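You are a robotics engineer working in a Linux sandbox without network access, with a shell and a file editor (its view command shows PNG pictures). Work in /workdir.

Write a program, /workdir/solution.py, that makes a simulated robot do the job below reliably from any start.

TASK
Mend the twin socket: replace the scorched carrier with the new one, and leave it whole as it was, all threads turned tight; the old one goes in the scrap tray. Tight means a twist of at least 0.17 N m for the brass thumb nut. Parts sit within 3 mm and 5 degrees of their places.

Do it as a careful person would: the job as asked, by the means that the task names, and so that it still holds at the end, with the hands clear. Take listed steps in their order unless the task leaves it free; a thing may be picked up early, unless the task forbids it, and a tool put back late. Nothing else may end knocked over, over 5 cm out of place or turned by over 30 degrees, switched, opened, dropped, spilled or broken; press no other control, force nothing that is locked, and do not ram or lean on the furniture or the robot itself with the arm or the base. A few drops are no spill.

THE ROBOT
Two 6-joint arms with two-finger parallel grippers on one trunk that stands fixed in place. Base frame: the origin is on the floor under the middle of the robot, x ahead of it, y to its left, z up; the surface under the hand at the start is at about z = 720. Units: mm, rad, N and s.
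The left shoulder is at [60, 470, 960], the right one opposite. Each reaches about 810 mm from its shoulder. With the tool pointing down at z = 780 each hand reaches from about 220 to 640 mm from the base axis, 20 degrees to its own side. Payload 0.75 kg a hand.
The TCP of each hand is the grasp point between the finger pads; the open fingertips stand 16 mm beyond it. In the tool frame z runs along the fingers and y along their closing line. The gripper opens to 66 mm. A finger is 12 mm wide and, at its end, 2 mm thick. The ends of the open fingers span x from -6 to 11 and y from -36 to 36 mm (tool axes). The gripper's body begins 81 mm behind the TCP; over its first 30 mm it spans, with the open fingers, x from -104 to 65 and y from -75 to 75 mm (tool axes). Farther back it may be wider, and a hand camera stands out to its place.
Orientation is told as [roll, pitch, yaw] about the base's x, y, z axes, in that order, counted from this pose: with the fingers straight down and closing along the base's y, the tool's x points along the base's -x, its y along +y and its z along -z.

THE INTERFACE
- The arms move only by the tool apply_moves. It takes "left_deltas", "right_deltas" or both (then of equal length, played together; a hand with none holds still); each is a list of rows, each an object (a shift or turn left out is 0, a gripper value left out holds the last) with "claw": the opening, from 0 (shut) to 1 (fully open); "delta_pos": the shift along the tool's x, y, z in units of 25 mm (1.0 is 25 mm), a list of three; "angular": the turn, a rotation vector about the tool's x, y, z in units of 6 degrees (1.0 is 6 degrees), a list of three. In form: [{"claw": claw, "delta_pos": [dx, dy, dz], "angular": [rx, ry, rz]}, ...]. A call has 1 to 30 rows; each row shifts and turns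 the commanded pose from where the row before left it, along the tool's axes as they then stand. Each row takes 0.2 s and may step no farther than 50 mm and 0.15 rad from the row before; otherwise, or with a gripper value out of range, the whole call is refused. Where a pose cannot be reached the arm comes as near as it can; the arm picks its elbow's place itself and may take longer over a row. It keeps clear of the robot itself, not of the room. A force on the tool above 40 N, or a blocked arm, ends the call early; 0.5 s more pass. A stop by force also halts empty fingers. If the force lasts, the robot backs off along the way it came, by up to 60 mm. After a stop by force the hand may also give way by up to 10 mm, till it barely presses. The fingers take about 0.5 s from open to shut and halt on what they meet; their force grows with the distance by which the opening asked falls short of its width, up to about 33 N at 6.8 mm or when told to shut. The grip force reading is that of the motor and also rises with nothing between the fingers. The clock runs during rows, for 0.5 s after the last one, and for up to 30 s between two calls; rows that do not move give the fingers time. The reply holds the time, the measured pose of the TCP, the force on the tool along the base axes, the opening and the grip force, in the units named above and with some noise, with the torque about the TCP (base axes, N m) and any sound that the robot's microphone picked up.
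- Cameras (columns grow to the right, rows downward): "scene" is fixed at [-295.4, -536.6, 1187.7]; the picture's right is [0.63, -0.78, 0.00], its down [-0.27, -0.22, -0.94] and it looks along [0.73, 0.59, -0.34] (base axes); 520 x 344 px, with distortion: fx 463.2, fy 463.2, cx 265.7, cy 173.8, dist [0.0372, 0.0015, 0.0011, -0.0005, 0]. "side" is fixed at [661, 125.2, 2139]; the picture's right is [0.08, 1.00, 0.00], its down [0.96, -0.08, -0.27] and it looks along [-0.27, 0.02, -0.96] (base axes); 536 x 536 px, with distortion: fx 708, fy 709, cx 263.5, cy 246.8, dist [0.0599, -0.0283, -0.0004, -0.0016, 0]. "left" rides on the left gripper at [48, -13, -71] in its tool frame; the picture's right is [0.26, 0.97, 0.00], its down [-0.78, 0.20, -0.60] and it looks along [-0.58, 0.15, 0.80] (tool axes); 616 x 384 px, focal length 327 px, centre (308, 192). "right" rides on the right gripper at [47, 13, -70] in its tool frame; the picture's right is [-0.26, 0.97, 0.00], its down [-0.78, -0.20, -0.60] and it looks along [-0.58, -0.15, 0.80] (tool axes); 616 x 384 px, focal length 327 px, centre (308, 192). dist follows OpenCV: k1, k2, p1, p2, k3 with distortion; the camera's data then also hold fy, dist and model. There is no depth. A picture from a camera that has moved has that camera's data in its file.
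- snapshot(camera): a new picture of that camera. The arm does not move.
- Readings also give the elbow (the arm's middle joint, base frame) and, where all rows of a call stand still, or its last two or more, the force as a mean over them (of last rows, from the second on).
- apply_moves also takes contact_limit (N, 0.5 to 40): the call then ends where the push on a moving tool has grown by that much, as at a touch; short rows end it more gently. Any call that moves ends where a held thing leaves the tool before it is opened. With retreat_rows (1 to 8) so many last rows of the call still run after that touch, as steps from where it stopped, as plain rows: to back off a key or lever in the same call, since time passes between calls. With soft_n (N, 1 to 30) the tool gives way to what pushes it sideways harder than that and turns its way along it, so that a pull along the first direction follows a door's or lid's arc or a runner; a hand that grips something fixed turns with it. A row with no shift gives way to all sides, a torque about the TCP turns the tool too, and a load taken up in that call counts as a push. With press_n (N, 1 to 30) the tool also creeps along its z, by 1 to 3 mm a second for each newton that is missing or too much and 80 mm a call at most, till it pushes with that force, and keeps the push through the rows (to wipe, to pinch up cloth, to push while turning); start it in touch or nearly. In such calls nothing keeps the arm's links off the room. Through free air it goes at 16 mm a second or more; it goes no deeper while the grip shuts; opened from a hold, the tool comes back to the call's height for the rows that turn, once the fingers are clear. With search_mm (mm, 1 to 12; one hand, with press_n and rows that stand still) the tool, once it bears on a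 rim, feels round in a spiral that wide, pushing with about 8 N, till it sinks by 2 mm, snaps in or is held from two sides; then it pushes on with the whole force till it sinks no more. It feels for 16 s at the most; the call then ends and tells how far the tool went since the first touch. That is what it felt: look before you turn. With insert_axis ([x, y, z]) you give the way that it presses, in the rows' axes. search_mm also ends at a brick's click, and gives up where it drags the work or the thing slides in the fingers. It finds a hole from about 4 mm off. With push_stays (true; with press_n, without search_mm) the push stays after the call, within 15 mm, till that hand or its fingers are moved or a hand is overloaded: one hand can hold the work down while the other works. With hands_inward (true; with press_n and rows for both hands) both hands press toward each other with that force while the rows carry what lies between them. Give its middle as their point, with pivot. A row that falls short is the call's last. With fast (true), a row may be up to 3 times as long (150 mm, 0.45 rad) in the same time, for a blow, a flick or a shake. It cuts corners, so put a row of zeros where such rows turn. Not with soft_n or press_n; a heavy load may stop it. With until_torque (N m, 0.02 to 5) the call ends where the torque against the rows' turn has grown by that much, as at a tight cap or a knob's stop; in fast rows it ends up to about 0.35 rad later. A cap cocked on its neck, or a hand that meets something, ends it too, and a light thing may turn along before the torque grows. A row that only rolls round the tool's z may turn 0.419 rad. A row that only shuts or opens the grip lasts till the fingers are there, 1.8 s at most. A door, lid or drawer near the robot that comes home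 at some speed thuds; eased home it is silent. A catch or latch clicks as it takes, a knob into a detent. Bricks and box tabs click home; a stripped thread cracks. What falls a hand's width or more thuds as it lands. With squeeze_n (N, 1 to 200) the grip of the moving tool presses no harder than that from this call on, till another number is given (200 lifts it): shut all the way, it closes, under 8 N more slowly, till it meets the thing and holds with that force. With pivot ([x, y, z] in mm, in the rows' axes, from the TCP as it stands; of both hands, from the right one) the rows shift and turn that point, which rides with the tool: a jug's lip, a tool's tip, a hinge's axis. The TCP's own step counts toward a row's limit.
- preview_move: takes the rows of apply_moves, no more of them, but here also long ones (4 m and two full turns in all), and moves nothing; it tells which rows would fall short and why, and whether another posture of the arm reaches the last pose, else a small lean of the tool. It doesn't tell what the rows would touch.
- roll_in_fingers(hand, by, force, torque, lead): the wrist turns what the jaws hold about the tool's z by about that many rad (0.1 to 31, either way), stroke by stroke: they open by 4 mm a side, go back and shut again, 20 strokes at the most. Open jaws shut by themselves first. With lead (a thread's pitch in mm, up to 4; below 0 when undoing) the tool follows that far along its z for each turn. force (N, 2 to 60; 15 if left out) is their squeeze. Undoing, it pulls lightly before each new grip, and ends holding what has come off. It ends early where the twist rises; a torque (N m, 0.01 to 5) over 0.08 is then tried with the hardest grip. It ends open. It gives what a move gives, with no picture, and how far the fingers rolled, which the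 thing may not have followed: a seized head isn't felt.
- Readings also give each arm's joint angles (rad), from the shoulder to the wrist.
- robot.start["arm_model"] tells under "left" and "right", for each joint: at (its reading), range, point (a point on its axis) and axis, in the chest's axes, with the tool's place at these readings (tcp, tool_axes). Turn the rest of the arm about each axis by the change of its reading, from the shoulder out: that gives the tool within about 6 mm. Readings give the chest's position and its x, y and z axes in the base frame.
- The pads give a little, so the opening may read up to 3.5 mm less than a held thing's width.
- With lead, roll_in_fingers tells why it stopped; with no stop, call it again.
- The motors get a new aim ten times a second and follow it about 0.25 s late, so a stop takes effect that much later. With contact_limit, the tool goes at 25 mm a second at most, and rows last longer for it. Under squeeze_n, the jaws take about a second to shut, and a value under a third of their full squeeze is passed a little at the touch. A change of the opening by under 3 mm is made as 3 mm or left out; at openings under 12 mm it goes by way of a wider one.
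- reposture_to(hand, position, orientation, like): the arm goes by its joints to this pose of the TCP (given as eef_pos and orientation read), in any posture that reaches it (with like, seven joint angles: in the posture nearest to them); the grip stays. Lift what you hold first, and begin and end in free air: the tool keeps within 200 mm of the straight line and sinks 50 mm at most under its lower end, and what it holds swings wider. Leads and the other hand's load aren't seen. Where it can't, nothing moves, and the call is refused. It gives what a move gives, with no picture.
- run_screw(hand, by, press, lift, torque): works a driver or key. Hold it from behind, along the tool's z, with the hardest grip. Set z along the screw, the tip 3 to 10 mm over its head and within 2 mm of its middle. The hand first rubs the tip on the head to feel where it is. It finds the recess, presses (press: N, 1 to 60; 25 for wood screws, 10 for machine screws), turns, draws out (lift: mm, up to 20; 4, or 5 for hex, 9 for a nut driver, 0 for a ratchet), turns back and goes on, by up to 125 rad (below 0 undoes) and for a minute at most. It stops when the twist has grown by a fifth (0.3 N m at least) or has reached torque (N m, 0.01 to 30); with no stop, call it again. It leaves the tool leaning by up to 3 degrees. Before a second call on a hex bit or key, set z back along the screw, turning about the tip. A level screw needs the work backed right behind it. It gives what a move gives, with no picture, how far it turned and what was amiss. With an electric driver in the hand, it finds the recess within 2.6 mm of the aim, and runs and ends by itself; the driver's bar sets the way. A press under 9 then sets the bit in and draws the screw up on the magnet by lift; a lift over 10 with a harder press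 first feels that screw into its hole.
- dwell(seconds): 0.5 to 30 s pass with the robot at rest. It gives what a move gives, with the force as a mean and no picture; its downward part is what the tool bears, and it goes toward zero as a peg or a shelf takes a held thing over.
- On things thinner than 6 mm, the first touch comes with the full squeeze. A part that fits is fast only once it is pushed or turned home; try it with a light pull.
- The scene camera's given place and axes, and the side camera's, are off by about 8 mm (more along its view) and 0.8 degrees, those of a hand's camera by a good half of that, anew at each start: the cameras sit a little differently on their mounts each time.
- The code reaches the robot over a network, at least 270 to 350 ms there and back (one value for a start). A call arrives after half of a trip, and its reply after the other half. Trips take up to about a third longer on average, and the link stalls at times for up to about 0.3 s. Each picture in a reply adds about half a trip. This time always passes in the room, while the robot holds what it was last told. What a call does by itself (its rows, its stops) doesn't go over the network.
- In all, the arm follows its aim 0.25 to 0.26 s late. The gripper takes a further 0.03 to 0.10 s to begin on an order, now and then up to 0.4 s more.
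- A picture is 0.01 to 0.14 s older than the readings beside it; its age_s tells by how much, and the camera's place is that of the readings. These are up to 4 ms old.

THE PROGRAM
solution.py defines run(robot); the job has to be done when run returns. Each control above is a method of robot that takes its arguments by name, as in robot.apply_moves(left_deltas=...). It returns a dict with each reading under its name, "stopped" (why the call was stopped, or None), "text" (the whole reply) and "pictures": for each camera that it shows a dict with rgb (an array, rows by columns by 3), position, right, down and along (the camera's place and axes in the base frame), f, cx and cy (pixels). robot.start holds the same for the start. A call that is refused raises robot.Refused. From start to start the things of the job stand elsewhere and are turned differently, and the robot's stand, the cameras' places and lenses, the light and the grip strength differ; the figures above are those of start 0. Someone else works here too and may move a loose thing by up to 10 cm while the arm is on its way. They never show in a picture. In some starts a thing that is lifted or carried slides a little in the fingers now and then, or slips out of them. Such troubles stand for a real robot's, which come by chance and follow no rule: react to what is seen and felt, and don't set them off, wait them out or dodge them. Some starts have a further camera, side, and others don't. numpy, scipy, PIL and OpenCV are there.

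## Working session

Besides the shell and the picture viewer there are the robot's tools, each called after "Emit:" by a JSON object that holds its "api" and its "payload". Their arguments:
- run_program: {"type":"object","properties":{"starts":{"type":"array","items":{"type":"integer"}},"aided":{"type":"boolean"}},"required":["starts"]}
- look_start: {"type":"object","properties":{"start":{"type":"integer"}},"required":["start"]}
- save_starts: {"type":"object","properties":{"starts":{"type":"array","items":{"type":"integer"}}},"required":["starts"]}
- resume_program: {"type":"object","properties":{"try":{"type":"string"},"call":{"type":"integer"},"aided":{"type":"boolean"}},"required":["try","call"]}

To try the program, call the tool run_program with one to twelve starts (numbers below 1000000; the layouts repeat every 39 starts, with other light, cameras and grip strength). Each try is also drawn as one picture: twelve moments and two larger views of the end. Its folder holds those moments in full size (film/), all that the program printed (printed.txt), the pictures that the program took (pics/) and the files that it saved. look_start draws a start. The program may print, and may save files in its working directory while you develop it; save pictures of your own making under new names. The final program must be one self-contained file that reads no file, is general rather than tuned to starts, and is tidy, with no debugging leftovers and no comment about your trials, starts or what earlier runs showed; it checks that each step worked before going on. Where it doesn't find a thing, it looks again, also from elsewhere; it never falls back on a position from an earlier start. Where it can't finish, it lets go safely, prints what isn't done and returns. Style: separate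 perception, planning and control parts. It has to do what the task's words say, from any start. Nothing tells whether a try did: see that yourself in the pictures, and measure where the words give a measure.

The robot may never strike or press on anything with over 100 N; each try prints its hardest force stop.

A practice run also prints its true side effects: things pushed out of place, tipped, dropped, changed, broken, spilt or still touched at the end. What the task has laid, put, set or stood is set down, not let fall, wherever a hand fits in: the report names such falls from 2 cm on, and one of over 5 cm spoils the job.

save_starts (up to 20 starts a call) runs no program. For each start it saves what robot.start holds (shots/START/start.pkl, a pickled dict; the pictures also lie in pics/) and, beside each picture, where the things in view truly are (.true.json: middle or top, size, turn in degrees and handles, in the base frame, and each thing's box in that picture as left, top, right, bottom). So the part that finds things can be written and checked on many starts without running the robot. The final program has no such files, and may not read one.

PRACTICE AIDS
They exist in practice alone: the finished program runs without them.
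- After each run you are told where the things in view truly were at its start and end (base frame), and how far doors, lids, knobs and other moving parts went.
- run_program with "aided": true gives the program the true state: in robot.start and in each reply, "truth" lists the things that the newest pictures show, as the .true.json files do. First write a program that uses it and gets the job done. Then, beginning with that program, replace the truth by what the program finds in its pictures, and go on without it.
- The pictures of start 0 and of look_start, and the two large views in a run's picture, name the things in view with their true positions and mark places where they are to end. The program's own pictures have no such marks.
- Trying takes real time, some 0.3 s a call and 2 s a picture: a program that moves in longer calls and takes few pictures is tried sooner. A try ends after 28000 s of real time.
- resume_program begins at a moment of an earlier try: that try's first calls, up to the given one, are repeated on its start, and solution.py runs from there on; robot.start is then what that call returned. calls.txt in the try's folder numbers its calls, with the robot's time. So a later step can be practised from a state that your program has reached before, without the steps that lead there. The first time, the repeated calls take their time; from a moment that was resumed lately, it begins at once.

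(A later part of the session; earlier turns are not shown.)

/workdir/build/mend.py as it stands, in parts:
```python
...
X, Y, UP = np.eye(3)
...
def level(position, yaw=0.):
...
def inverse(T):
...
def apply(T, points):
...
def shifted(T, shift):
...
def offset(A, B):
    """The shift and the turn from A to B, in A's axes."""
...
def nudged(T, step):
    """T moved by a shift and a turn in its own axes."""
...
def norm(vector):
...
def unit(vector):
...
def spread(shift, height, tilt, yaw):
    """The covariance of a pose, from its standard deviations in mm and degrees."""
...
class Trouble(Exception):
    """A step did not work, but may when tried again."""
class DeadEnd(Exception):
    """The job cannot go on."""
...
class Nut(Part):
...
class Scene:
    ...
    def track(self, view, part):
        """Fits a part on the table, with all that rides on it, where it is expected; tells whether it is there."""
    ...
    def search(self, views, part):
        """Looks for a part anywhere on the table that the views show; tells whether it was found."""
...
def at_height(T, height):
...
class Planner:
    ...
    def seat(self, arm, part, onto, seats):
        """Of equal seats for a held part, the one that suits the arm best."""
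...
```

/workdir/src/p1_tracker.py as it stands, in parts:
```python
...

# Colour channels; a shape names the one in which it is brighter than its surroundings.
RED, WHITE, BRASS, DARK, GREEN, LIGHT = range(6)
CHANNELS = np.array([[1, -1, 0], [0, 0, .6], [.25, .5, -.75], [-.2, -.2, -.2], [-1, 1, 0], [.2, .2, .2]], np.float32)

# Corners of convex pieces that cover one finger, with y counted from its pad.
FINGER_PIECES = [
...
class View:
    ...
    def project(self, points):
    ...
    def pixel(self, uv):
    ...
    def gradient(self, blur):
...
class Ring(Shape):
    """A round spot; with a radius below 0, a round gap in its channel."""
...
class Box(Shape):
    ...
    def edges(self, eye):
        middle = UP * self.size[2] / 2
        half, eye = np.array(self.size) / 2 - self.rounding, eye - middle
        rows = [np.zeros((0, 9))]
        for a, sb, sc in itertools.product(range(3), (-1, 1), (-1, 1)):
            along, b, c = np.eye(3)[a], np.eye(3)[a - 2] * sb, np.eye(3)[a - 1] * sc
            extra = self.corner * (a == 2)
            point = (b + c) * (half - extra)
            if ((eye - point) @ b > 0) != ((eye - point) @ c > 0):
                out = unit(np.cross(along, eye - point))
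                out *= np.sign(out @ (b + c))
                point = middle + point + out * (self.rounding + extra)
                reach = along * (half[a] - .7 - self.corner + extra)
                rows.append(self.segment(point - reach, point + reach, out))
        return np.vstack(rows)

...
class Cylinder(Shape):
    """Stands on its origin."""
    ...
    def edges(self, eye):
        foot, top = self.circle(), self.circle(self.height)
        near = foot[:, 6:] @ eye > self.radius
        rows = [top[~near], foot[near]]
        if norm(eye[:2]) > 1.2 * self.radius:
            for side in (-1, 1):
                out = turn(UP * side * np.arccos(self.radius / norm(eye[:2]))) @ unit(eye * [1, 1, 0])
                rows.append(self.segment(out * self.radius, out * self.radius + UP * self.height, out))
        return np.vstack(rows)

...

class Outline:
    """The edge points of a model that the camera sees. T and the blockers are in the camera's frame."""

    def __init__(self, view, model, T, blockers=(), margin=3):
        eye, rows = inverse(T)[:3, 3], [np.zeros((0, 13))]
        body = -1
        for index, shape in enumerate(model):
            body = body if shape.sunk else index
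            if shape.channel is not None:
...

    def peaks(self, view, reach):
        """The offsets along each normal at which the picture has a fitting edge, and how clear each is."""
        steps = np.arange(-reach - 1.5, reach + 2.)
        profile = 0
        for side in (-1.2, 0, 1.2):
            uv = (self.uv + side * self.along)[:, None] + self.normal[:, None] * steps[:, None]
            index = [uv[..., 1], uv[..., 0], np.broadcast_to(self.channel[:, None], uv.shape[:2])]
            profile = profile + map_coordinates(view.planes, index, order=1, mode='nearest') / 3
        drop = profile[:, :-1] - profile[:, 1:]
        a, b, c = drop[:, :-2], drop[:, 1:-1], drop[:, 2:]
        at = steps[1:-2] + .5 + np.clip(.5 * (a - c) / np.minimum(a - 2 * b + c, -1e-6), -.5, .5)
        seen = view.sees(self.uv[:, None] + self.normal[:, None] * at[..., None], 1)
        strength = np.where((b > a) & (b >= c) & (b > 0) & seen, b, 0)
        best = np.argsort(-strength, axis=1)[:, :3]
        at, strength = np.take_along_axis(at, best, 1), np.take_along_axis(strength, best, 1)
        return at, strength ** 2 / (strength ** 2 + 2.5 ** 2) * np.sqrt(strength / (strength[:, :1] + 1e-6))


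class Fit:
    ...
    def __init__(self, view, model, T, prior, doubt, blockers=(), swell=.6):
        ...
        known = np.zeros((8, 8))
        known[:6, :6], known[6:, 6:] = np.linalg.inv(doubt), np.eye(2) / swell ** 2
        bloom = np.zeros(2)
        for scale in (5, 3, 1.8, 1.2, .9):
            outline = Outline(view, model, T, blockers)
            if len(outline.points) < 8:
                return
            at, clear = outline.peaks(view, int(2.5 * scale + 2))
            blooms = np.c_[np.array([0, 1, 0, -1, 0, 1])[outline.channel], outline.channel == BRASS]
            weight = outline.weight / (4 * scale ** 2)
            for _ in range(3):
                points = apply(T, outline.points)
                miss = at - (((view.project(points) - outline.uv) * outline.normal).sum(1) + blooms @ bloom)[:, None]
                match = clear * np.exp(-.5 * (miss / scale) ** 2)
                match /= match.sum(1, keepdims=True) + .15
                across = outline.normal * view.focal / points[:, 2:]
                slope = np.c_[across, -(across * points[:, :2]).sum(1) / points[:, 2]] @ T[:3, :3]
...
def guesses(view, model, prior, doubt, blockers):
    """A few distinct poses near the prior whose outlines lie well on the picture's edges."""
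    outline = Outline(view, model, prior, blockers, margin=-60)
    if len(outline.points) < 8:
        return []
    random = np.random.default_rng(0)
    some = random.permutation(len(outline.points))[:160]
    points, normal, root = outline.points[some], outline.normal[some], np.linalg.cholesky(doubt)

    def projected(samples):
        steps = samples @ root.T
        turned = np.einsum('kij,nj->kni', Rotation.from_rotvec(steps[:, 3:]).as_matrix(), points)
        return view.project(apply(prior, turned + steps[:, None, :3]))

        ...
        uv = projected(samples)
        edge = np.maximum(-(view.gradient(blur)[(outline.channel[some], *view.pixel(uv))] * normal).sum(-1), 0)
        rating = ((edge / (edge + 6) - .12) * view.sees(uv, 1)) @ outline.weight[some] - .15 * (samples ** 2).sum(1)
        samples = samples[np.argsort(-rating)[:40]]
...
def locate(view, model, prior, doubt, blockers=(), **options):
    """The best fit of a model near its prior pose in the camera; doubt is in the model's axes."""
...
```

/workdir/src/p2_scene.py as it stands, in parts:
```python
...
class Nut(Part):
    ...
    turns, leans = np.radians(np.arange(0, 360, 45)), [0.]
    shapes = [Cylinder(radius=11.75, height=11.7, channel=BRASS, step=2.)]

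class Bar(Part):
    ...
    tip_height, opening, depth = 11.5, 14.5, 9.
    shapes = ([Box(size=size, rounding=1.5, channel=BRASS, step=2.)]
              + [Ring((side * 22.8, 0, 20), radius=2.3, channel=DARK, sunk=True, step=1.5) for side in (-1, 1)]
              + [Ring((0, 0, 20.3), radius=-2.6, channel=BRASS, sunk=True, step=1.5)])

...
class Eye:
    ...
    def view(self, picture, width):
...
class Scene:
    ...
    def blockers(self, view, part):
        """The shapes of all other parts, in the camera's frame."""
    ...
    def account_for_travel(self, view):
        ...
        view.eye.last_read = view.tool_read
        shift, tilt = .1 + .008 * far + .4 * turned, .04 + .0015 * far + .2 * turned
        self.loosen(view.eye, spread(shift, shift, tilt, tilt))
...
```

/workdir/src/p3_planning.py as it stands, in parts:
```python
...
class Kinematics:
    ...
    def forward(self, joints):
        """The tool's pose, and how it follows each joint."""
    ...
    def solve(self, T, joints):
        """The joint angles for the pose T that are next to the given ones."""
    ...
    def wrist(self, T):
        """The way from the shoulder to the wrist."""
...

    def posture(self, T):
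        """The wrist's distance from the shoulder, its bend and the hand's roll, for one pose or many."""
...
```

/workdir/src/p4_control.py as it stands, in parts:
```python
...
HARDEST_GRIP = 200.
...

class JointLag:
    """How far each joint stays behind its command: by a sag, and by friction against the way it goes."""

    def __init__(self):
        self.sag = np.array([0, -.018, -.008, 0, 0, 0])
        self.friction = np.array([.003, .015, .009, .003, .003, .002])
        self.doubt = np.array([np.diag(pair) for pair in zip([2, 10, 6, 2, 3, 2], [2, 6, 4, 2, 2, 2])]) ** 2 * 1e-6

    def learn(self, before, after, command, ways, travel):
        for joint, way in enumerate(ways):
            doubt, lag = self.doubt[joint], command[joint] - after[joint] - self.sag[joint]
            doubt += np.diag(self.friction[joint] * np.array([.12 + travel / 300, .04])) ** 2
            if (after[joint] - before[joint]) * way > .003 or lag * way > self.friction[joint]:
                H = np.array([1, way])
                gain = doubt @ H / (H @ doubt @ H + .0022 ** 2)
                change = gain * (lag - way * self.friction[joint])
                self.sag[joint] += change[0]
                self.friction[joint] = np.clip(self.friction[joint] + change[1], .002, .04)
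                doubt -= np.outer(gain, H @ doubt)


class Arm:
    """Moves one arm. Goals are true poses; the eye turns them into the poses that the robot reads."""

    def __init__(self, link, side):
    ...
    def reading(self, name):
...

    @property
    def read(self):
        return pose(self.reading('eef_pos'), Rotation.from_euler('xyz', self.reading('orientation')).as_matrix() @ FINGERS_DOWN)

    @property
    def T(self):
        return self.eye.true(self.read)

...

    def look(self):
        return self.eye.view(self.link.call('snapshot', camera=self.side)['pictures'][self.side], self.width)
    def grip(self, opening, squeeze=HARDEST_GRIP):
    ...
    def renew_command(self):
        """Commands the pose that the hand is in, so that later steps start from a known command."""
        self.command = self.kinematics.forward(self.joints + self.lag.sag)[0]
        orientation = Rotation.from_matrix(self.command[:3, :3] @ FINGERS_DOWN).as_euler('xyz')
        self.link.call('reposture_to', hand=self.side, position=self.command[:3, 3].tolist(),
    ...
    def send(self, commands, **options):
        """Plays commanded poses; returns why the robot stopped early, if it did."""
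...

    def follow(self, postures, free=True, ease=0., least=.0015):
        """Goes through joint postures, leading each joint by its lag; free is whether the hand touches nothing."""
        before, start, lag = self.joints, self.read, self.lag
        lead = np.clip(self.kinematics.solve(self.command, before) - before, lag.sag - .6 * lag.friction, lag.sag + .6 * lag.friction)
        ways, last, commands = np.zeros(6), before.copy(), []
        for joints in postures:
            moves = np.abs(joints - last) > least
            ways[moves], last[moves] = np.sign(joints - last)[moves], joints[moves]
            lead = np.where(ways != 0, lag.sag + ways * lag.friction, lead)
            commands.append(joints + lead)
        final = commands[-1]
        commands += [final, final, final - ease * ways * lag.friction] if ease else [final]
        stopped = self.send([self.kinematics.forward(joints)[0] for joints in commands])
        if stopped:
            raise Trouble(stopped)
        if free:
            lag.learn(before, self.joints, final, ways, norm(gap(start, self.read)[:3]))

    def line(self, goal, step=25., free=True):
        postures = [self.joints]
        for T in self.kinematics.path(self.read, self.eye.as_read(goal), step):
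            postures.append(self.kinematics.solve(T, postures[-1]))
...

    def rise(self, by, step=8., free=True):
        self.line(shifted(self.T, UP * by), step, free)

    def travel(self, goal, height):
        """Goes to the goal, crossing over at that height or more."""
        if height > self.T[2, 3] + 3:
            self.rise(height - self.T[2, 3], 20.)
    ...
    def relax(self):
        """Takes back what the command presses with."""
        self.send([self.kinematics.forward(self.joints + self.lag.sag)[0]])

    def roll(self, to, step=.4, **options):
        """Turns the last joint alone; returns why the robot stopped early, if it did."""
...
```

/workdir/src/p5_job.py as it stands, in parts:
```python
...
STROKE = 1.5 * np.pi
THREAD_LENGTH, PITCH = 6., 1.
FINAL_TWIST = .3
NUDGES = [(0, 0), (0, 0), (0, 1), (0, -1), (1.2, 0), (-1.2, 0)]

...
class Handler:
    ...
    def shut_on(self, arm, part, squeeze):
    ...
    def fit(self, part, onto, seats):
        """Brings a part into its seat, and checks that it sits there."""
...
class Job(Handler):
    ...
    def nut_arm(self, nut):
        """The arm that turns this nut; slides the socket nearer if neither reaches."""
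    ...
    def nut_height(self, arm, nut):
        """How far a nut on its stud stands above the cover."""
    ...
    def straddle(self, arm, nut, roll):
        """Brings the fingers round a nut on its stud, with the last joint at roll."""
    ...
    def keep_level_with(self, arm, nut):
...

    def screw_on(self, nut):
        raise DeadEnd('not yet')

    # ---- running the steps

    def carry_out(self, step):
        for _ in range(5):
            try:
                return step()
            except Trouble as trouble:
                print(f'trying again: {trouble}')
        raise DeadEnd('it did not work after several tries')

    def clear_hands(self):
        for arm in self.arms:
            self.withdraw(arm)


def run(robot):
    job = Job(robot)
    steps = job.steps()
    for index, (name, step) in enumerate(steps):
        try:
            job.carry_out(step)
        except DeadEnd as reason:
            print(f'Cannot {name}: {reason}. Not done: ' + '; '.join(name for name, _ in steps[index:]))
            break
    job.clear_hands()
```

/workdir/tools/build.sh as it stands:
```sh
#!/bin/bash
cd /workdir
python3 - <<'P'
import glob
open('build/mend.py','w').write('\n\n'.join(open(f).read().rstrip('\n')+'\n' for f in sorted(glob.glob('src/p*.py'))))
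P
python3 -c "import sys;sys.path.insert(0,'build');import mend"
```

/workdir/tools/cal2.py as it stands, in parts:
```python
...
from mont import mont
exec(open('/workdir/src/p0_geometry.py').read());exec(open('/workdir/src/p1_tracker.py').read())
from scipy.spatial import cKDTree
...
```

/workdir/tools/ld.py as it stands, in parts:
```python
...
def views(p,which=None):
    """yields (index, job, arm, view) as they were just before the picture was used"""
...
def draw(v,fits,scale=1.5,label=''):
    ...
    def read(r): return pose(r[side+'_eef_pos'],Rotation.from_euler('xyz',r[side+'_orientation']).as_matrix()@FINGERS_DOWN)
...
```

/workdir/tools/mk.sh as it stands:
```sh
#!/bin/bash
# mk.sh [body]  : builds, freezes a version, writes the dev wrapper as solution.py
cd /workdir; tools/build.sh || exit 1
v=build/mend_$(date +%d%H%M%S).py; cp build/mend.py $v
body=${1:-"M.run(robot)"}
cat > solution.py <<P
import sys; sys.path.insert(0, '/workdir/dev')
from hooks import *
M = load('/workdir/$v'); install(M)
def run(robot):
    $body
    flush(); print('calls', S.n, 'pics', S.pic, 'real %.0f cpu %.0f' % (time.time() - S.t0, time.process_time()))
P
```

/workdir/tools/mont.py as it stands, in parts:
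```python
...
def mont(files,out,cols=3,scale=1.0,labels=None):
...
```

```bash
cd /workdir && python3 - <<'E'
p='/workdir/src/p4_control.py'; s=open(p).read()
a=s.index('class JointLag:'); b=s.index('class Arm:')
s=s[:a]+'''class JointLag:
    """How far each joint's command must lead it to move it back (first row) or forth (second row).

    Friction holds a joint still between the two. The shoulder's lag grows with the arm's reach.
    """
    BASE = np.array([[-2, 0, -15, -2.5, -3, -2], [2, 12, 2, 2.5, 3, 2]]) * 1e-3
    PER_MM = np.array([[0, -92, 0, 0, 0, 0], [0, -35, 0, 0, 0, 0]]) * 1e-6

    def __init__(self):
        self.learned = np.zeros((2, 6))

    def band(self, reach):
        """The middle and the half width of the band."""
        back, forth = self.BASE + self.PER_MM * reach + self.learned
        return (back + forth) / 2, np.maximum((forth - back) / 2, .0015)

    def learn(self, reach, ways, moved, lag):
        middle, half = self.band(reach)
        surplus = lag - middle - ways * half
        telling = (moved * ways > .003) | (surplus * ways > 0)
        self.learned += np.array([ways < 0, ways > 0]) * telling * .35 * np.clip(surplus, -.012, .012)


'''+s[b:]
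a=s.index('    def follow('); b=s.index('    def line(')
s=s[:a]+'''    def follow(self, postures, free=True, ease=0., least=.0015):
        """Goes through joint postures, leading each joint by its lag; free is whether the hand touches nothing."""
        before = self.joints
        middle, half = self.lag.band(self.kinematics.reach(before))
        lead = np.clip((self.kinematics.solve(self.command, before) - before - middle) / half, -.6, .6)
        ways, last, commands = np.zeros(6), before.copy(), []
        for joints in postures:
            moves = np.abs(joints - last) > least
            ways[moves], last[moves] = np.sign(joints - last)[moves], joints[moves]
            middle, half = self.lag.band(self.kinematics.reach(joints))
            commands.append(joints + middle + half * np.where(ways != 0, ways, lead))
        final = commands[-1]
        commands += [final, final, final - ease * ways * half] if ease else [final]
        stopped = self.send([self.kinematics.forward(joints)[0] for joints in commands])
        if stopped:
            raise Trouble(stopped)
        if free:
            after = self.joints
            self.lag.learn(self.kinematics.reach(after), ways, after - before, final - after)

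'''+s[b:]
s=s.replace('''        self.command = self.kinematics.forward(self.joints + self.lag.sag)[0]
''','''        self.command = self.at_ease
''')
s=s.replace('''        self.send([self.kinematics.forward(self.joints + self.lag.sag)[0]])''','''        self.send([self.at_ease])''')
s=s.replace('''    def look(self):''','''    @property
    def at_ease(self):
        """The command that holds the hand where it is, without pushing."""
        joints = self.joints
        return self.kinematics.forward(joints + self.lag.band(self.kinematics.reach(joints))[0])[0]

    def look(self):''')
s=s.replace('''    def rise(self, by, step=8., free=True):
        self.line(shifted(self.T, UP * by), step, free)
''','''    def rise(self, by, step=8., free=True):
        goal = shifted(self.T, UP * by)
        self.line(goal, step, free)
        if goal[2, 3] - self.T[2, 3] > 4:
            self.line(goal, step)
''')
open(p,'w').write(s)
p='/workdir/src/p3_planning.py'; s=open(p).read()
s=s.replace('''    def posture(self, T):''','''    def reach(self, joints):
        """How far out the wrist is."""
        return norm(self.wrist(self.forward(joints)[0])[:2])

    def posture(self, T):''')
open(p,'w').write(s)

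p='/workdir/src/p1_tracker.py'; s=open(p).read()
s=s.replace('''# Colour channels; a shape names the one in which it is brighter than its surroundings.
RED, WHITE, BRASS, DARK, GREEN, LIGHT = range(6)
CHANNELS = np.array([[1, -1, 0], [0, 0, .6], [.25, .5, -.75], [-.2, -.2, -.2], [-1, 1, 0], [.2, .2, .2]], np.float32)
''','''# Colour channels; a shape names the one in which it is brighter than its surroundings.
# Metal may glare or look black, so on it any change of colour or brightness is an edge.
RED, WHITE, YELLOW, DARK, METAL, LIGHT = range(6)
CHANNELS = np.array([[1, -1, 0], [0, 0, .6], [.25, .5, -.75], [-.2, -.2, -.2], [.17, .33, -.5], [.2, .2, .2]], np.float32)
''')
s=s.replace('''        rows = [top[~near], foot[near]]
''','''        rows = [top, foot[near]]
''')
s=s.replace('''            if ((eye - point) @ b > 0) != ((eye - point) @ c > 0):
                out = unit(np.cross(along, eye - point))
                out *= np.sign(out @ (b + c))
''','''            facing = sum((eye - point) @ side > 0 for side in (b, c))
            if facing == 1 or (facing == 2 and self.channel == METAL and a != 2):
                out = unit(np.cross(along, eye - point) if facing == 1 else b + c)
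                out *= np.sign(out @ (b + c))
''')
a=s.index('    def peaks(self, view, reach):'); b=s.index('        a, b, c = drop[:, :-2]')
s=s[:a]+'''    def peaks(self, view, reach):
        """The offsets along each normal at which the picture has a fitting edge, and how clear each is."""
        steps = np.arange(-reach - 1.5, reach + 2.)
        uv = (self.uv + np.array([-1.2, 0, 1.2])[:, None, None] * self.along)[:, :, None] + self.normal[:, None] * steps[:, None]

        def fall(channel):
            index = [uv[..., 1], uv[..., 0], np.broadcast_to(channel[:, None], uv.shape[:3])]
            return -np.diff(map_coordinates(view.planes, index, order=1, mode='nearest').mean(0)).T

        drop = contrast(self.channel, fall).T
'''+s[b:]
s=s.replace('''class Outline:''','''def contrast(channel, fall):
    """How much of an edge each point has; fall(channel) tells how a channel falls off outward there."""
    own, metal = fall(channel), channel == METAL
    return np.where(metal, np.hypot(own, .4 * fall(np.full_like(channel, LIGHT))), own) if metal.any() else own


class Outline:''')
s=s.replace("outline.channel == BRASS]","np.isin(outline.channel, (YELLOW, METAL))]")
s=s.replace('''        edge = np.maximum(-(view.gradient(blur)[(outline.channel[some], *view.pixel(uv))] * normal).sum(-1), 0)
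''','''        slopes, pixels = view.gradient(blur), view.pixel(uv)
        edge = np.maximum(contrast(outline.channel[some], lambda channel: -(slopes[(channel, *pixels)] * normal).sum(-1)), 0)
''')
open(p,'w').write(s)
p='/workdir/src/p2_scene.py'; s=open(p).read()
s=s.replace("shapes = [Cylinder(radius=11.75, height=11.7, channel=BRASS, step=2.)]","shapes = [Cylinder(radius=11.75, height=11.7, channel=METAL, step=2.),\n              Ring((0, 0, 11.7), radius=2.9, channel=METAL, sunk=True, step=1.5)]")
s=s.replace("rounding=1.5, channel=BRASS","rounding=1.5, channel=METAL").replace("radius=-2.6, channel=BRASS","radius=2.6, channel=METAL").replace("channel=BRASS","channel=YELLOW")
s=s.replace("shift, tilt = .1 + .008 * far + .4 * turned, .04 + .0015 * far + .2 * turned","shift, tilt = .1 + .008 * far + 1.2 * turned, .04 + .0015 * far + .3 * turned")
open(p,'w').write(s)
E
tools/build.sh; python3 - <<'E'
exec(open('/workdir/tools/ld.py').read())
ims=[]
for i,job,arm,v in views('015',[13,14,15,16,17,18,19,20]):
    sc=job.scene;n=sc.nuts[0]
    f=locate(v,n.shapes,inverse(v.camera)@n.T,spread(3,2,.5,.1),sc.blockers(v,n))
    print(i,f.share,f.count,offset(inverse(v.camera)@n.T,f.T)[:3])
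    c=v.project(f.T[:3,3]+f.T[:3,2]*6)*3;im=draw(v,[f],3);im=np.pad(im,((200,200),(200,200),(0,0)))
    ims.append(im[int(c[1]):int(c[1])+400,int(c[0]):int(c[0])+400].copy())
mont(ims,'/tmp/m.png',4,1,['']*8)
E
```

```text
13 0.6957764727728584 68 [-0.1 -0.6  0.5]
14 0.6560126324544965 68 [-0.3 -1.   1. ]
15 0.6473955690552122 73 [-1.1 -2.1  2. ]
16 0.6331795298695769 48 [0.6 0.5 1.2]
17 0.6818697798135894 48 [2.  0.5 0.4]
18 0.6857421223863803 74 [1.1 0.3 2.2]
19 0.7329649471866939 74 [-1.2  0.8  0.8]
20 0.7075692613425034 73 [ 2.3 -2.3  2. ]
```

View /tmp/m.png

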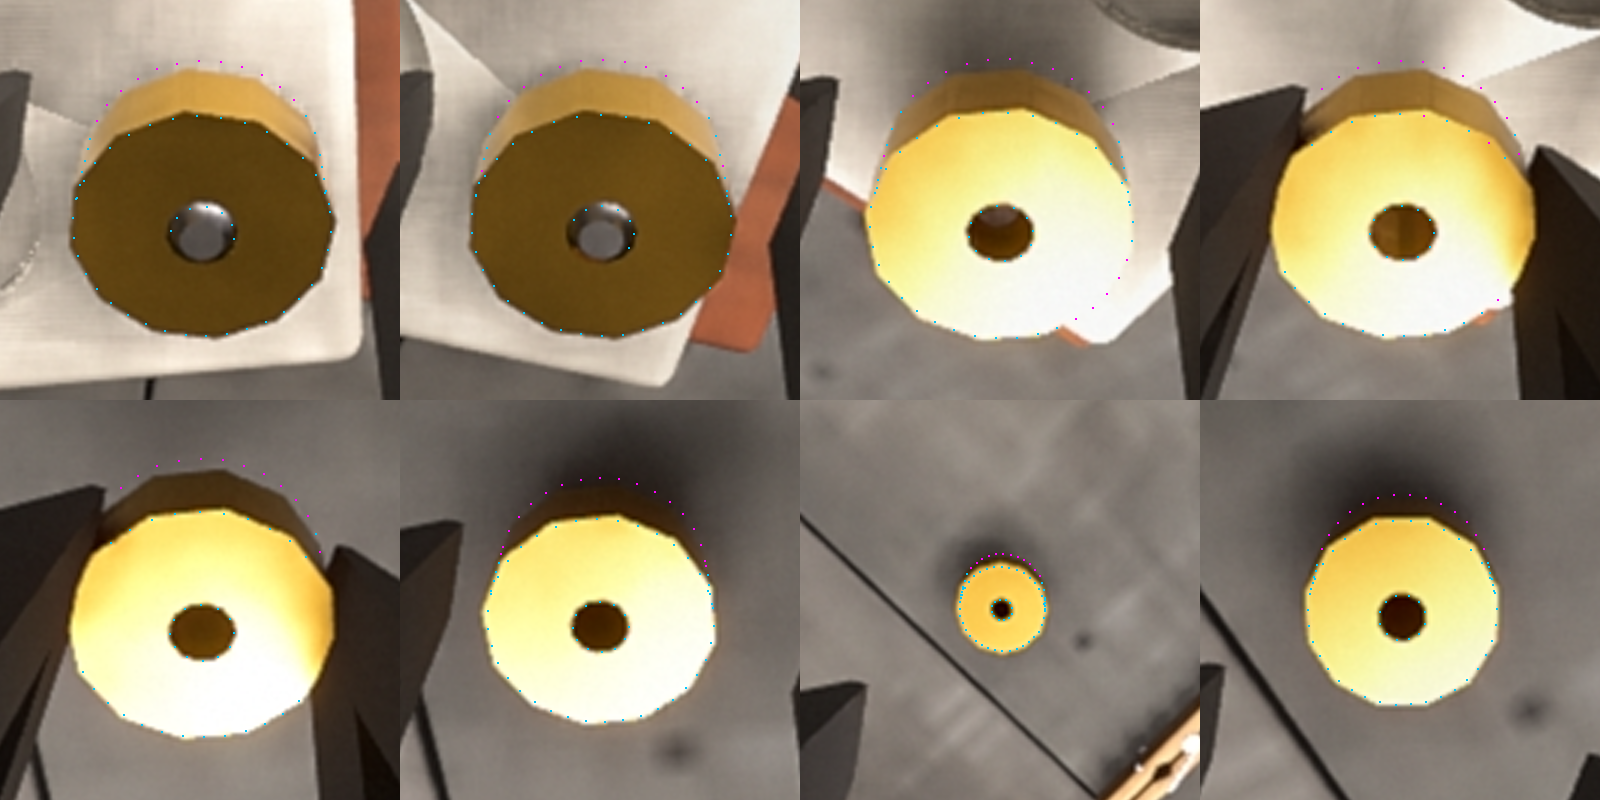

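```bash
cd /workdir && cat >> tools/ld.py <<'E'
from scipy.spatial import cKDTree
def calibrate(build,par,free,data,iters=4,psd=1.5):
    """data: dicts with V, prior, doubt, blockers"""
    par=dict(par);p0=dict(par)
    for it in range(iters):
        for d in data:
            Md=build(par)
            f=locate(d['V'],Md,d['prior'],d['doubt'],d.get('blockers',()),swell=.3)
            d['T']=f.T;d['fit']=f
        if not free: break
        H=np.eye(len(free))/psd**2;g=-np.array([par[k]-p0[k] for k in free])/psd**2
        for d in data:
            V=d['V'];O=Outline(V,build(par),d['T'],d.get('blockers',()))
            if len(O.points)<10: continue
            at,cl=O.peaks(V,6);like=cl*np.exp(-.5*(at/(3.5 if it<iters-2 else 1.3))**2);j=like.argmax(1);w=like.max(1)*O.weight;a=at[np.arange(len(j)),j]
            def shift(p,T):
                Q=Outline(V,build(p),T,(),margin=-50);t=cKDTree(np.c_[Q.uv,Q.shape*1e3,Q.normal*20]);dist,i=t.query(np.c_[O.uv,O.shape*1e3,O.normal*20])
                return np.where(dist<15,((Q.uv[i]-O.uv)*Q.normal[i]).sum(1),0)
            J=[np.clip(shift({**par,k:par[k]+.05},d['T'])/.05,-8,8) for k in free]
            e=np.r_[[.05]*3,[5e-4]*3]
            Jp=[((V.project(apply(nudged(d['T'],np.eye(6)[k]*e[k]),O.points))-O.uv)*O.normal).sum(1)/e[k] for k in range(6)]
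            Jb=[np.array([0,1,0,-1,0,1.])[O.channel],np.isin(O.channel,(YELLOW,METAL))*1.]
            A=np.array(J+Jp+Jb).T;Hh=(A.T*w)@A/2;gg=A.T@(w*a)/2;n=len(free);P=np.linalg.inv(d['doubt'])
            Hh[n:n+6,n:n+6]+=P;gg[n:n+6]-=P@offset(d['prior'],d['T']);Hh[-2:,-2:]+=np.eye(2)/.3**2;K=Hh[:n,n:]@np.linalg.inv(Hh[n:,n:])
            H+=Hh[:n,:n]-K@Hh[n:,:n];g+=gg[:n]-K@gg[n:]
        for k,dx in zip(free,np.linalg.solve(H,g)):par[k]+=dx
    if free: print({k:(round(float(par[k]),2),round(float(s),2)) for k,s in zip(free,np.sqrt(np.diag(np.linalg.inv(H))))})
    print('share',[round(d['fit'].share,2) for d in data])
    return par
def crop(v,fits,at,scale=3,size=400,label=''):
    c=v.project(at)*scale;im=np.pad(draw(v,fits,scale),((size,size),(size,size),(0,0)))
    x,y=np.clip(c+size//2,0,np.array(im.shape[1::-1])-size).astype(int);im=im[y:y+size,x:x+size].copy()
    cv2.putText(im,label+' '.join(' %.2f'%f.share for f in fits),(4,18),0,.6,(255,255,0),2);return im
E
python3 - <<'E'
exec(open('/workdir/tools/ld.py').read())
D=[]
for i,job,arm,v in views('015',[11,12,13,14,15,16,17,18]):
    sc=job.scene;n=sc.nuts[0]
    if n.parent is sc.block:
        keep=Nut.shapes;Nut.shapes=[Cylinder(radius=11.75,height=12)];sc.track(v,sc.block);Nut.shapes=keep
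        if i==15: n.local=shifted(n.seat,UP*6)
    D.append(dict(V=v,prior=inverse(v.camera)@n.T,doubt=spread(.4,.3,.3,.1) if n.parent is sc.block else spread(2,2,.5,.1),blockers=sc.blockers(v,n)))
build=lambda p:[Cylinder((p['x'],0,p['z0']),radius=p['r'],height=p['z1']-p['z0'],channel=METAL,step=2.),Ring((p['x'],0,p['z1']),radius=p['h'],channel=METAL,sunk=True,step=1.5)]
p=calibrate(build,dict(r=11.75,z0=1.5,z1=12,h=2.9,x=0),['r','z0','z1','h'],D,iters=5)
for d in D: print(offset(d['prior'],d['T'])[:3],end='')
E
```

```text
{'r': (12.15, 0.06), 'z0': (2.28, 0.39), 'z1': (11.01, 0.33), 'h': (3.1, 0.04)}
share [np.float64(0.88), np.float64(0.85), np.float64(0.84), np.float64(0.81), np.float64(0.76), np.float64(0.9), np.float64(0.89), np.float64(0.78)]
[ 0.1 -0.1 -0. ][ 0.2  0.1 -0. ][0.1 0.1 0. ][0.1 0.  0. ][ 0.6 -0.5  0.1][0.  0.3 0.7][ 0.9  0.2 -0.8][0.1 0.2 1.1]
```

```bash
cd /workdir && python3 - <<'E'
p='/workdir/src/p2_scene.py'; s=open(p).read()
s=s.replace("shapes = [Cylinder(radius=11.75, height=11.7, channel=METAL, step=2.),\n              Ring((0, 0, 11.7), radius=2.9, channel=METAL, sunk=True, step=1.5)]",
"shapes = [Cylinder((0, 0, 2.3), radius=12.15, height=8.8, channel=METAL, step=2.),\n              Ring((0, 0, 11.1), radius=3.1, channel=METAL, sunk=True, step=1.5)]")
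open(p,'w').write(s)
p='/workdir/src/p4_control.py'; s=open(p).read()
s=s.replace('''    @property
    def joints(self):''','''    @property
    def twist(self):
        """The torque against a clockwise turn of the hand."""
        return self.reading('moment')[2]

    @property
    def joints(self):''')
open(p,'w').write(s)
p='/workdir/src/p5_job.py'; s=open(p).read()
s=s.replace('''    def screw_on(self, nut):
        raise DeadEnd('not yet')
''','''    def screw_on(self, nut):
        arm = self.nut_arm(nut)
        if nut.parent is not self.scene.block:
            self.fit(nut, self.scene.block, [nut.seat @ level(UP * THREAD_LENGTH, yaw) for yaw in nut.turns])
        self.straddle(arm, nut, STROKE / 2)
        for _ in range(5):
            height = self.nut_height(arm, nut)
            if height < .6:
                break
            for _ in range(min(4, int(np.ceil(height / (.75 * PITCH))))):
                arm.roll(STROKE / 2)
                self.keep_level_with(arm, nut)
                self.shut_on(arm, nut, LIGHT_GRIP)
                arm.roll(-STROKE / 2)
                arm.grip(nut.opening)
                nut.local = at_height(nut.local, max(nut.local[2, 3] - .75 * PITCH, nut.seat[2, 3]))
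            arm.roll(STROKE / 2)
        else:
            raise Trouble('a thumb nut does not go down')
        self.tighten(arm, nut)
        arm.rise(25)

    def tighten(self, arm, nut):
        self.shut_on(arm, nut, LIGHT_GRIP)
        arm.roll(-STROKE / 2)
        arm.grip(nut.opening)
        arm.roll(STROKE / 2)
        self.keep_level_with(arm, nut)
        self.shut_on(arm, nut, HARDEST_GRIP)
        arm.rise(-10, free=False)
        for step in range(1, 40):
            arm.roll(STROKE / 2 - .03 * step)
            if arm.twist > FINAL_TWIST:
                break
        arm.relax()
        arm.grip(nut.opening)
''')
s=s.replace("FINAL_TWIST = .3\n","LIGHT_GRIP, FINAL_TWIST = 5., .3\n")
open(p,'w').write(s)
E
tools/mk.sh
```

```text
(no output)
```

Emit:
{"api": "run_program", "payload": {"starts": [7,12], "aided": true}}

```text
start 7: the program ran to its end; ended at 688 s after 356 calls; force stops 0; side effects: none; picture: runs/016_start7/film.png
truly, at the start (base frame, mm): socket block middle [381.0, 194.0, 757.0], turned -73.0 degrees; new carrier middle [344.0, 386.0, 734.0], turned -21.0 degrees; socket cover middle [381.0, 194.0, 760.0], turned -73.0 degrees; contact bar middle [390.0, 197.0, 758.0], turned -73.0 degrees; brass thumb nut middle [364.0, 252.0, 786.0], turned -73.0 degrees; brass thumb nut middle [398.0, 137.0, 786.0], turned -73.0 degrees; scrap tray top [413.0, -138.0, 724.0], turned -72.0 degrees; spares board middle [392.0, 383.0, 723.0], turned -92.0 degrees; clothes peg middle [410.0, 30.0, 725.0], turned -85.0 degrees; scrap tray middle [413.0, -138.0, 734.0], turned -72.0 degrees; leaflet middle [626.0, 345.0, 853.0], turned -93.0 degrees; tape drawer middle [403.0, 331.0, 606.0], slid to 0.0 (shut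 0.0, open 260.0); cream plug of the power strip middle [685.0, -35.0, 743.0], turned -139.0 degrees; tool drawer middle [403.0, -206.0, 606.0], slid to 0.0 (shut 0.0, open 260.0)
truly, at the end (base frame, mm): socket block middle [387.0, 188.0, 757.0], turned -72.0 degrees; new carrier middle [387.0, 188.0, 748.0], turned -72.0 degrees; socket cover middle [293.0, -54.0, 740.0], turned -72.0 degrees; contact bar middle [290.0, 334.0, 738.0], turned -41.0 degrees; contact bar middle [324.0, 249.0, 744.0], turned -174.0 degrees; brass thumb nut middle [318.0, 75.0, 726.0], turned 174.0 degrees; brass thumb nut middle [339.0, 18.0, 726.0], turned 134.0 degrees; scorched carrier middle [296.0, 341.0, 728.0], turned -41.0 degrees; scrap tray top [413.0, -138.0, 724.0], turned -72.0 degrees; spares board middle [392.0, 383.0, 723.0], turned -92.0 degrees; leaflet middle [626.0, 345.0, 853.0], turned -93.0 degrees; tape drawer middle [403.0, 331.0, 606.0], slid to 0.0 (shut 0.0, open 260.0); scrap tray middle [413.0, -138.0, 734.0], turned -72.0 degrees
truly, parts that move: tape drawer slides from 0 (shut) to 260 (open) mm: 0 at the start, 0 to 0 on the way, 0 at the end; tool drawer slides from 0 (shut) to 260 (open) mm: 0 at the start, 0 to 0 on the way, 0 at the end
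trying again: something is in the way of the scorched carrier
trying again: stopped in row 8 (left hand): the held thing left the tool; the commanded pose is now the measured one
trying again: the contact bar has slipped out
trying again: the contact bar was not where it had been
trying again: the contact bar was not where it had been
Cannot move a contact bar: the contact bar is out of reach. Not done: move a contact bar; move a contact bar; put the scorched carrier in the tray; put the cover on; screw a thumb nut on; screw a thumb nut on; slide the socket back
calls 356 pics 59 real 618 cpu 30

start 12: the program ran to its end; ended at 1375 s after 754 calls; force stops 0; side effects: none; picture: runs/016_start12/film.png
truly, at the start (base frame, mm): socket block middle [404.0, 238.0, 757.0], turned -93.0 degrees; new carrier middle [379.0, 404.0, 732.0], turned -67.0 degrees; socket cover middle [404.0, 238.0, 760.0], turned -93.0 degrees; contact bar middle [394.0, 239.0, 758.0], turned -93.0 degrees; contact bar middle [413.0, 238.0, 758.0], turned -93.0 degrees; brass thumb nut middle [407.0, 298.0, 786.0], turned -93.0 degrees; brass thumb nut middle [400.0, 178.0, 786.0], turned -93.0 degrees; scrap tray top [416.0, -98.0, 724.0], turned -65.0 degrees; clothes peg middle [410.0, 80.0, 725.0], turned -85.0 degrees; scrap tray middle [416.0, -98.0, 734.0], turned -65.0 degrees; spares board middle [440.0, 433.0, 723.0], turned -76.0 degrees; tape drawer middle [403.0, 381.0, 606.0], slid to 0.0 (shut 0.0, open 260.0); leaflet middle [694.0, 455.0, 853.0], turned -106.0 degrees; tool drawer middle [403.0, -156.0, 606.0], slid to 0.0 (shut 0.0, open 260.0)
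truly, at the end (base frame, mm): socket block middle [438.0, 279.0, 757.0], turned -97.0 degrees; new carrier middle [438.0, 279.0, 748.0], turned -97.0 degrees; socket cover middle [438.0, 279.0, 760.0], turned -97.0 degrees; brass thumb nut middle [459.0, 67.0, 726.0], turned -153.0 degrees; brass thumb nut middle [430.0, 219.0, 786.0], turned 54.0 degrees; scorched carrier middle [419.0, -101.0, 732.0], turned -95.0 degrees; scrap tray top [416.0, -98.0, 724.0], turned -65.0 degrees; spares board middle [444.0, 450.0, 723.0], turned -80.0 degrees; tape drawer middle [403.0, 381.0, 606.0], slid to 0.0 (shut 0.0, open 260.0); scrap tray middle [416.0, -98.0, 734.0], turned -65.0 degrees
truly, parts that move: tape drawer slides from 0 (shut) to 260 (open) mm: 0 at the start, 0 to 0 on the way, 0 at the end; tool drawer slides from 0 (shut) to 260 (open) mm: 0 at the start, 0 to 0 on the way, 0 at the end
trying again: the scorched carrier did not get down into the tray
trying again: the scorched carrier did not get down into the tray
trying again: the fingers did not shut on the thumb nut
trying again: the fingers did not shut on the thumb nut
trying again: the socket has moved
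trying again: the fingers did not shut on the thumb nut
trying again: the socket has moved
Cannot screw a thumb nut on: it did not work after several tries. Not done: screw a thumb nut on; screw a thumb nut on; slide the socket back
calls 754 pics 103 real 1246 cpu 47
```

```bash
cd /workdir && cat > tools/t.py <<'E'
import sys,glob,re
d=sorted(glob.glob('/workdir/runs/%s*'%sys.argv[1]))[-1]
a,b=(int(x) for x in sys.argv[2].split('-')) if len(sys.argv)>2 else (0,99999)
pat=sys.argv[3] if len(sys.argv)>3 else '.'
for l in open(d+'/trace.txt'):
    if a<=int(l.split()[0])<=b and re.search(pat,l):
        l=re.sub(r'\s+',' ',l).replace('[ ','[').replace(' ]',']'); l=re.sub(r'^ ?(\d+) [\d.]+ ',r'\1 ',l)
        l=re.sub(r'(look \d+) .*',r'\1',l); l=re.sub(r' eye \[[^\]]*\]','',l); l=l.replace('-0. ','0 ').replace('. ',' ').replace('.]',']')
        print(l[:190])
E
ls -la --time-style=full-iso runs/016_start7/ck00.pkl runs/016_start12/ck00.pkl runs/016_start*/printed.txt | cut -c30-; python3 tools/t.py 016_start7 0-999 'STEP|!!!|SOUND'; python3 tools/t.py 016_start12 0-999 'STEP|!!!|SOUND'
```

```text
36 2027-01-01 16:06:44.148915195 +0000 runs/016_start12/ck00.pkl
48 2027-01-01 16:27:29.783412992 +0000 runs/016_start12/printed.txt
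36 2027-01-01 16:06:44.202385314 +0000 runs/016_start7/ck00.pkl
03 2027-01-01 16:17:01.330982156 +0000 runs/016_start7/printed.txt
0 === STEP 0 call 0 real 1 cpu 1 
26 === STEP 1 call 26 real 47 cpu 9 
104 === STEP 2 call 104 real 215 cpu 12 
183 === STEP 3 call 183 real 380 cpu 15 
214 === STEP 4 call 214 real 423 cpu 17 
236 !!! TROUBLE something is in the way of the scorched carrier 
248 === STEP 5 call 248 real 478 cpu 22 
303 === STEP 6 call 303 real 546 cpu 24 
321 !!! TROUBLE stopped in row 8 (left hand): the held thing left the tool; the commanded pose is now the measured one 
325 !!! TROUBLE the contact bar has slipped out 
339 !!! TROUBLE the contact bar was not where it had been 
354 !!! TROUBLE the contact bar was not where it had been 
0 === STEP 0 call 0 real 1 cpu 1 
26 === STEP 1 call 26 real 48 cpu 9 
102 === STEP 2 call 102 real 214 cpu 12 
180 === STEP 3 call 180 real 364 cpu 15 
208 === STEP 4 call 208 real 409 cpu 17 
233 === STEP 5 call 233 real 444 cpu 20 
280 === STEP 6 call 280 real 503 cpu 22 
357 === STEP 7 call 357 real 605 cpu 27 
384 === STEP 8 call 384 real 646 cpu 29 
434 !!! TROUBLE the scorched carrier did not get down into the tray 
440 !!! TROUBLE the scorched carrier did not get down into the tray 
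450 === STEP 9 call 450 real 750 cpu 33 
527 === STEP 10 call 527 real 878 cpu 35 
692 !!! TROUBLE the fingers did not shut on the thumb nut 
713 !!! TROUBLE the fingers did not shut on the thumb nut 
718 !!! TROUBLE the socket has moved 
747 !!! TROUBLE the fingers did not shut on the thumb nut 
752 !!! TROUBLE the socket has moved 
```

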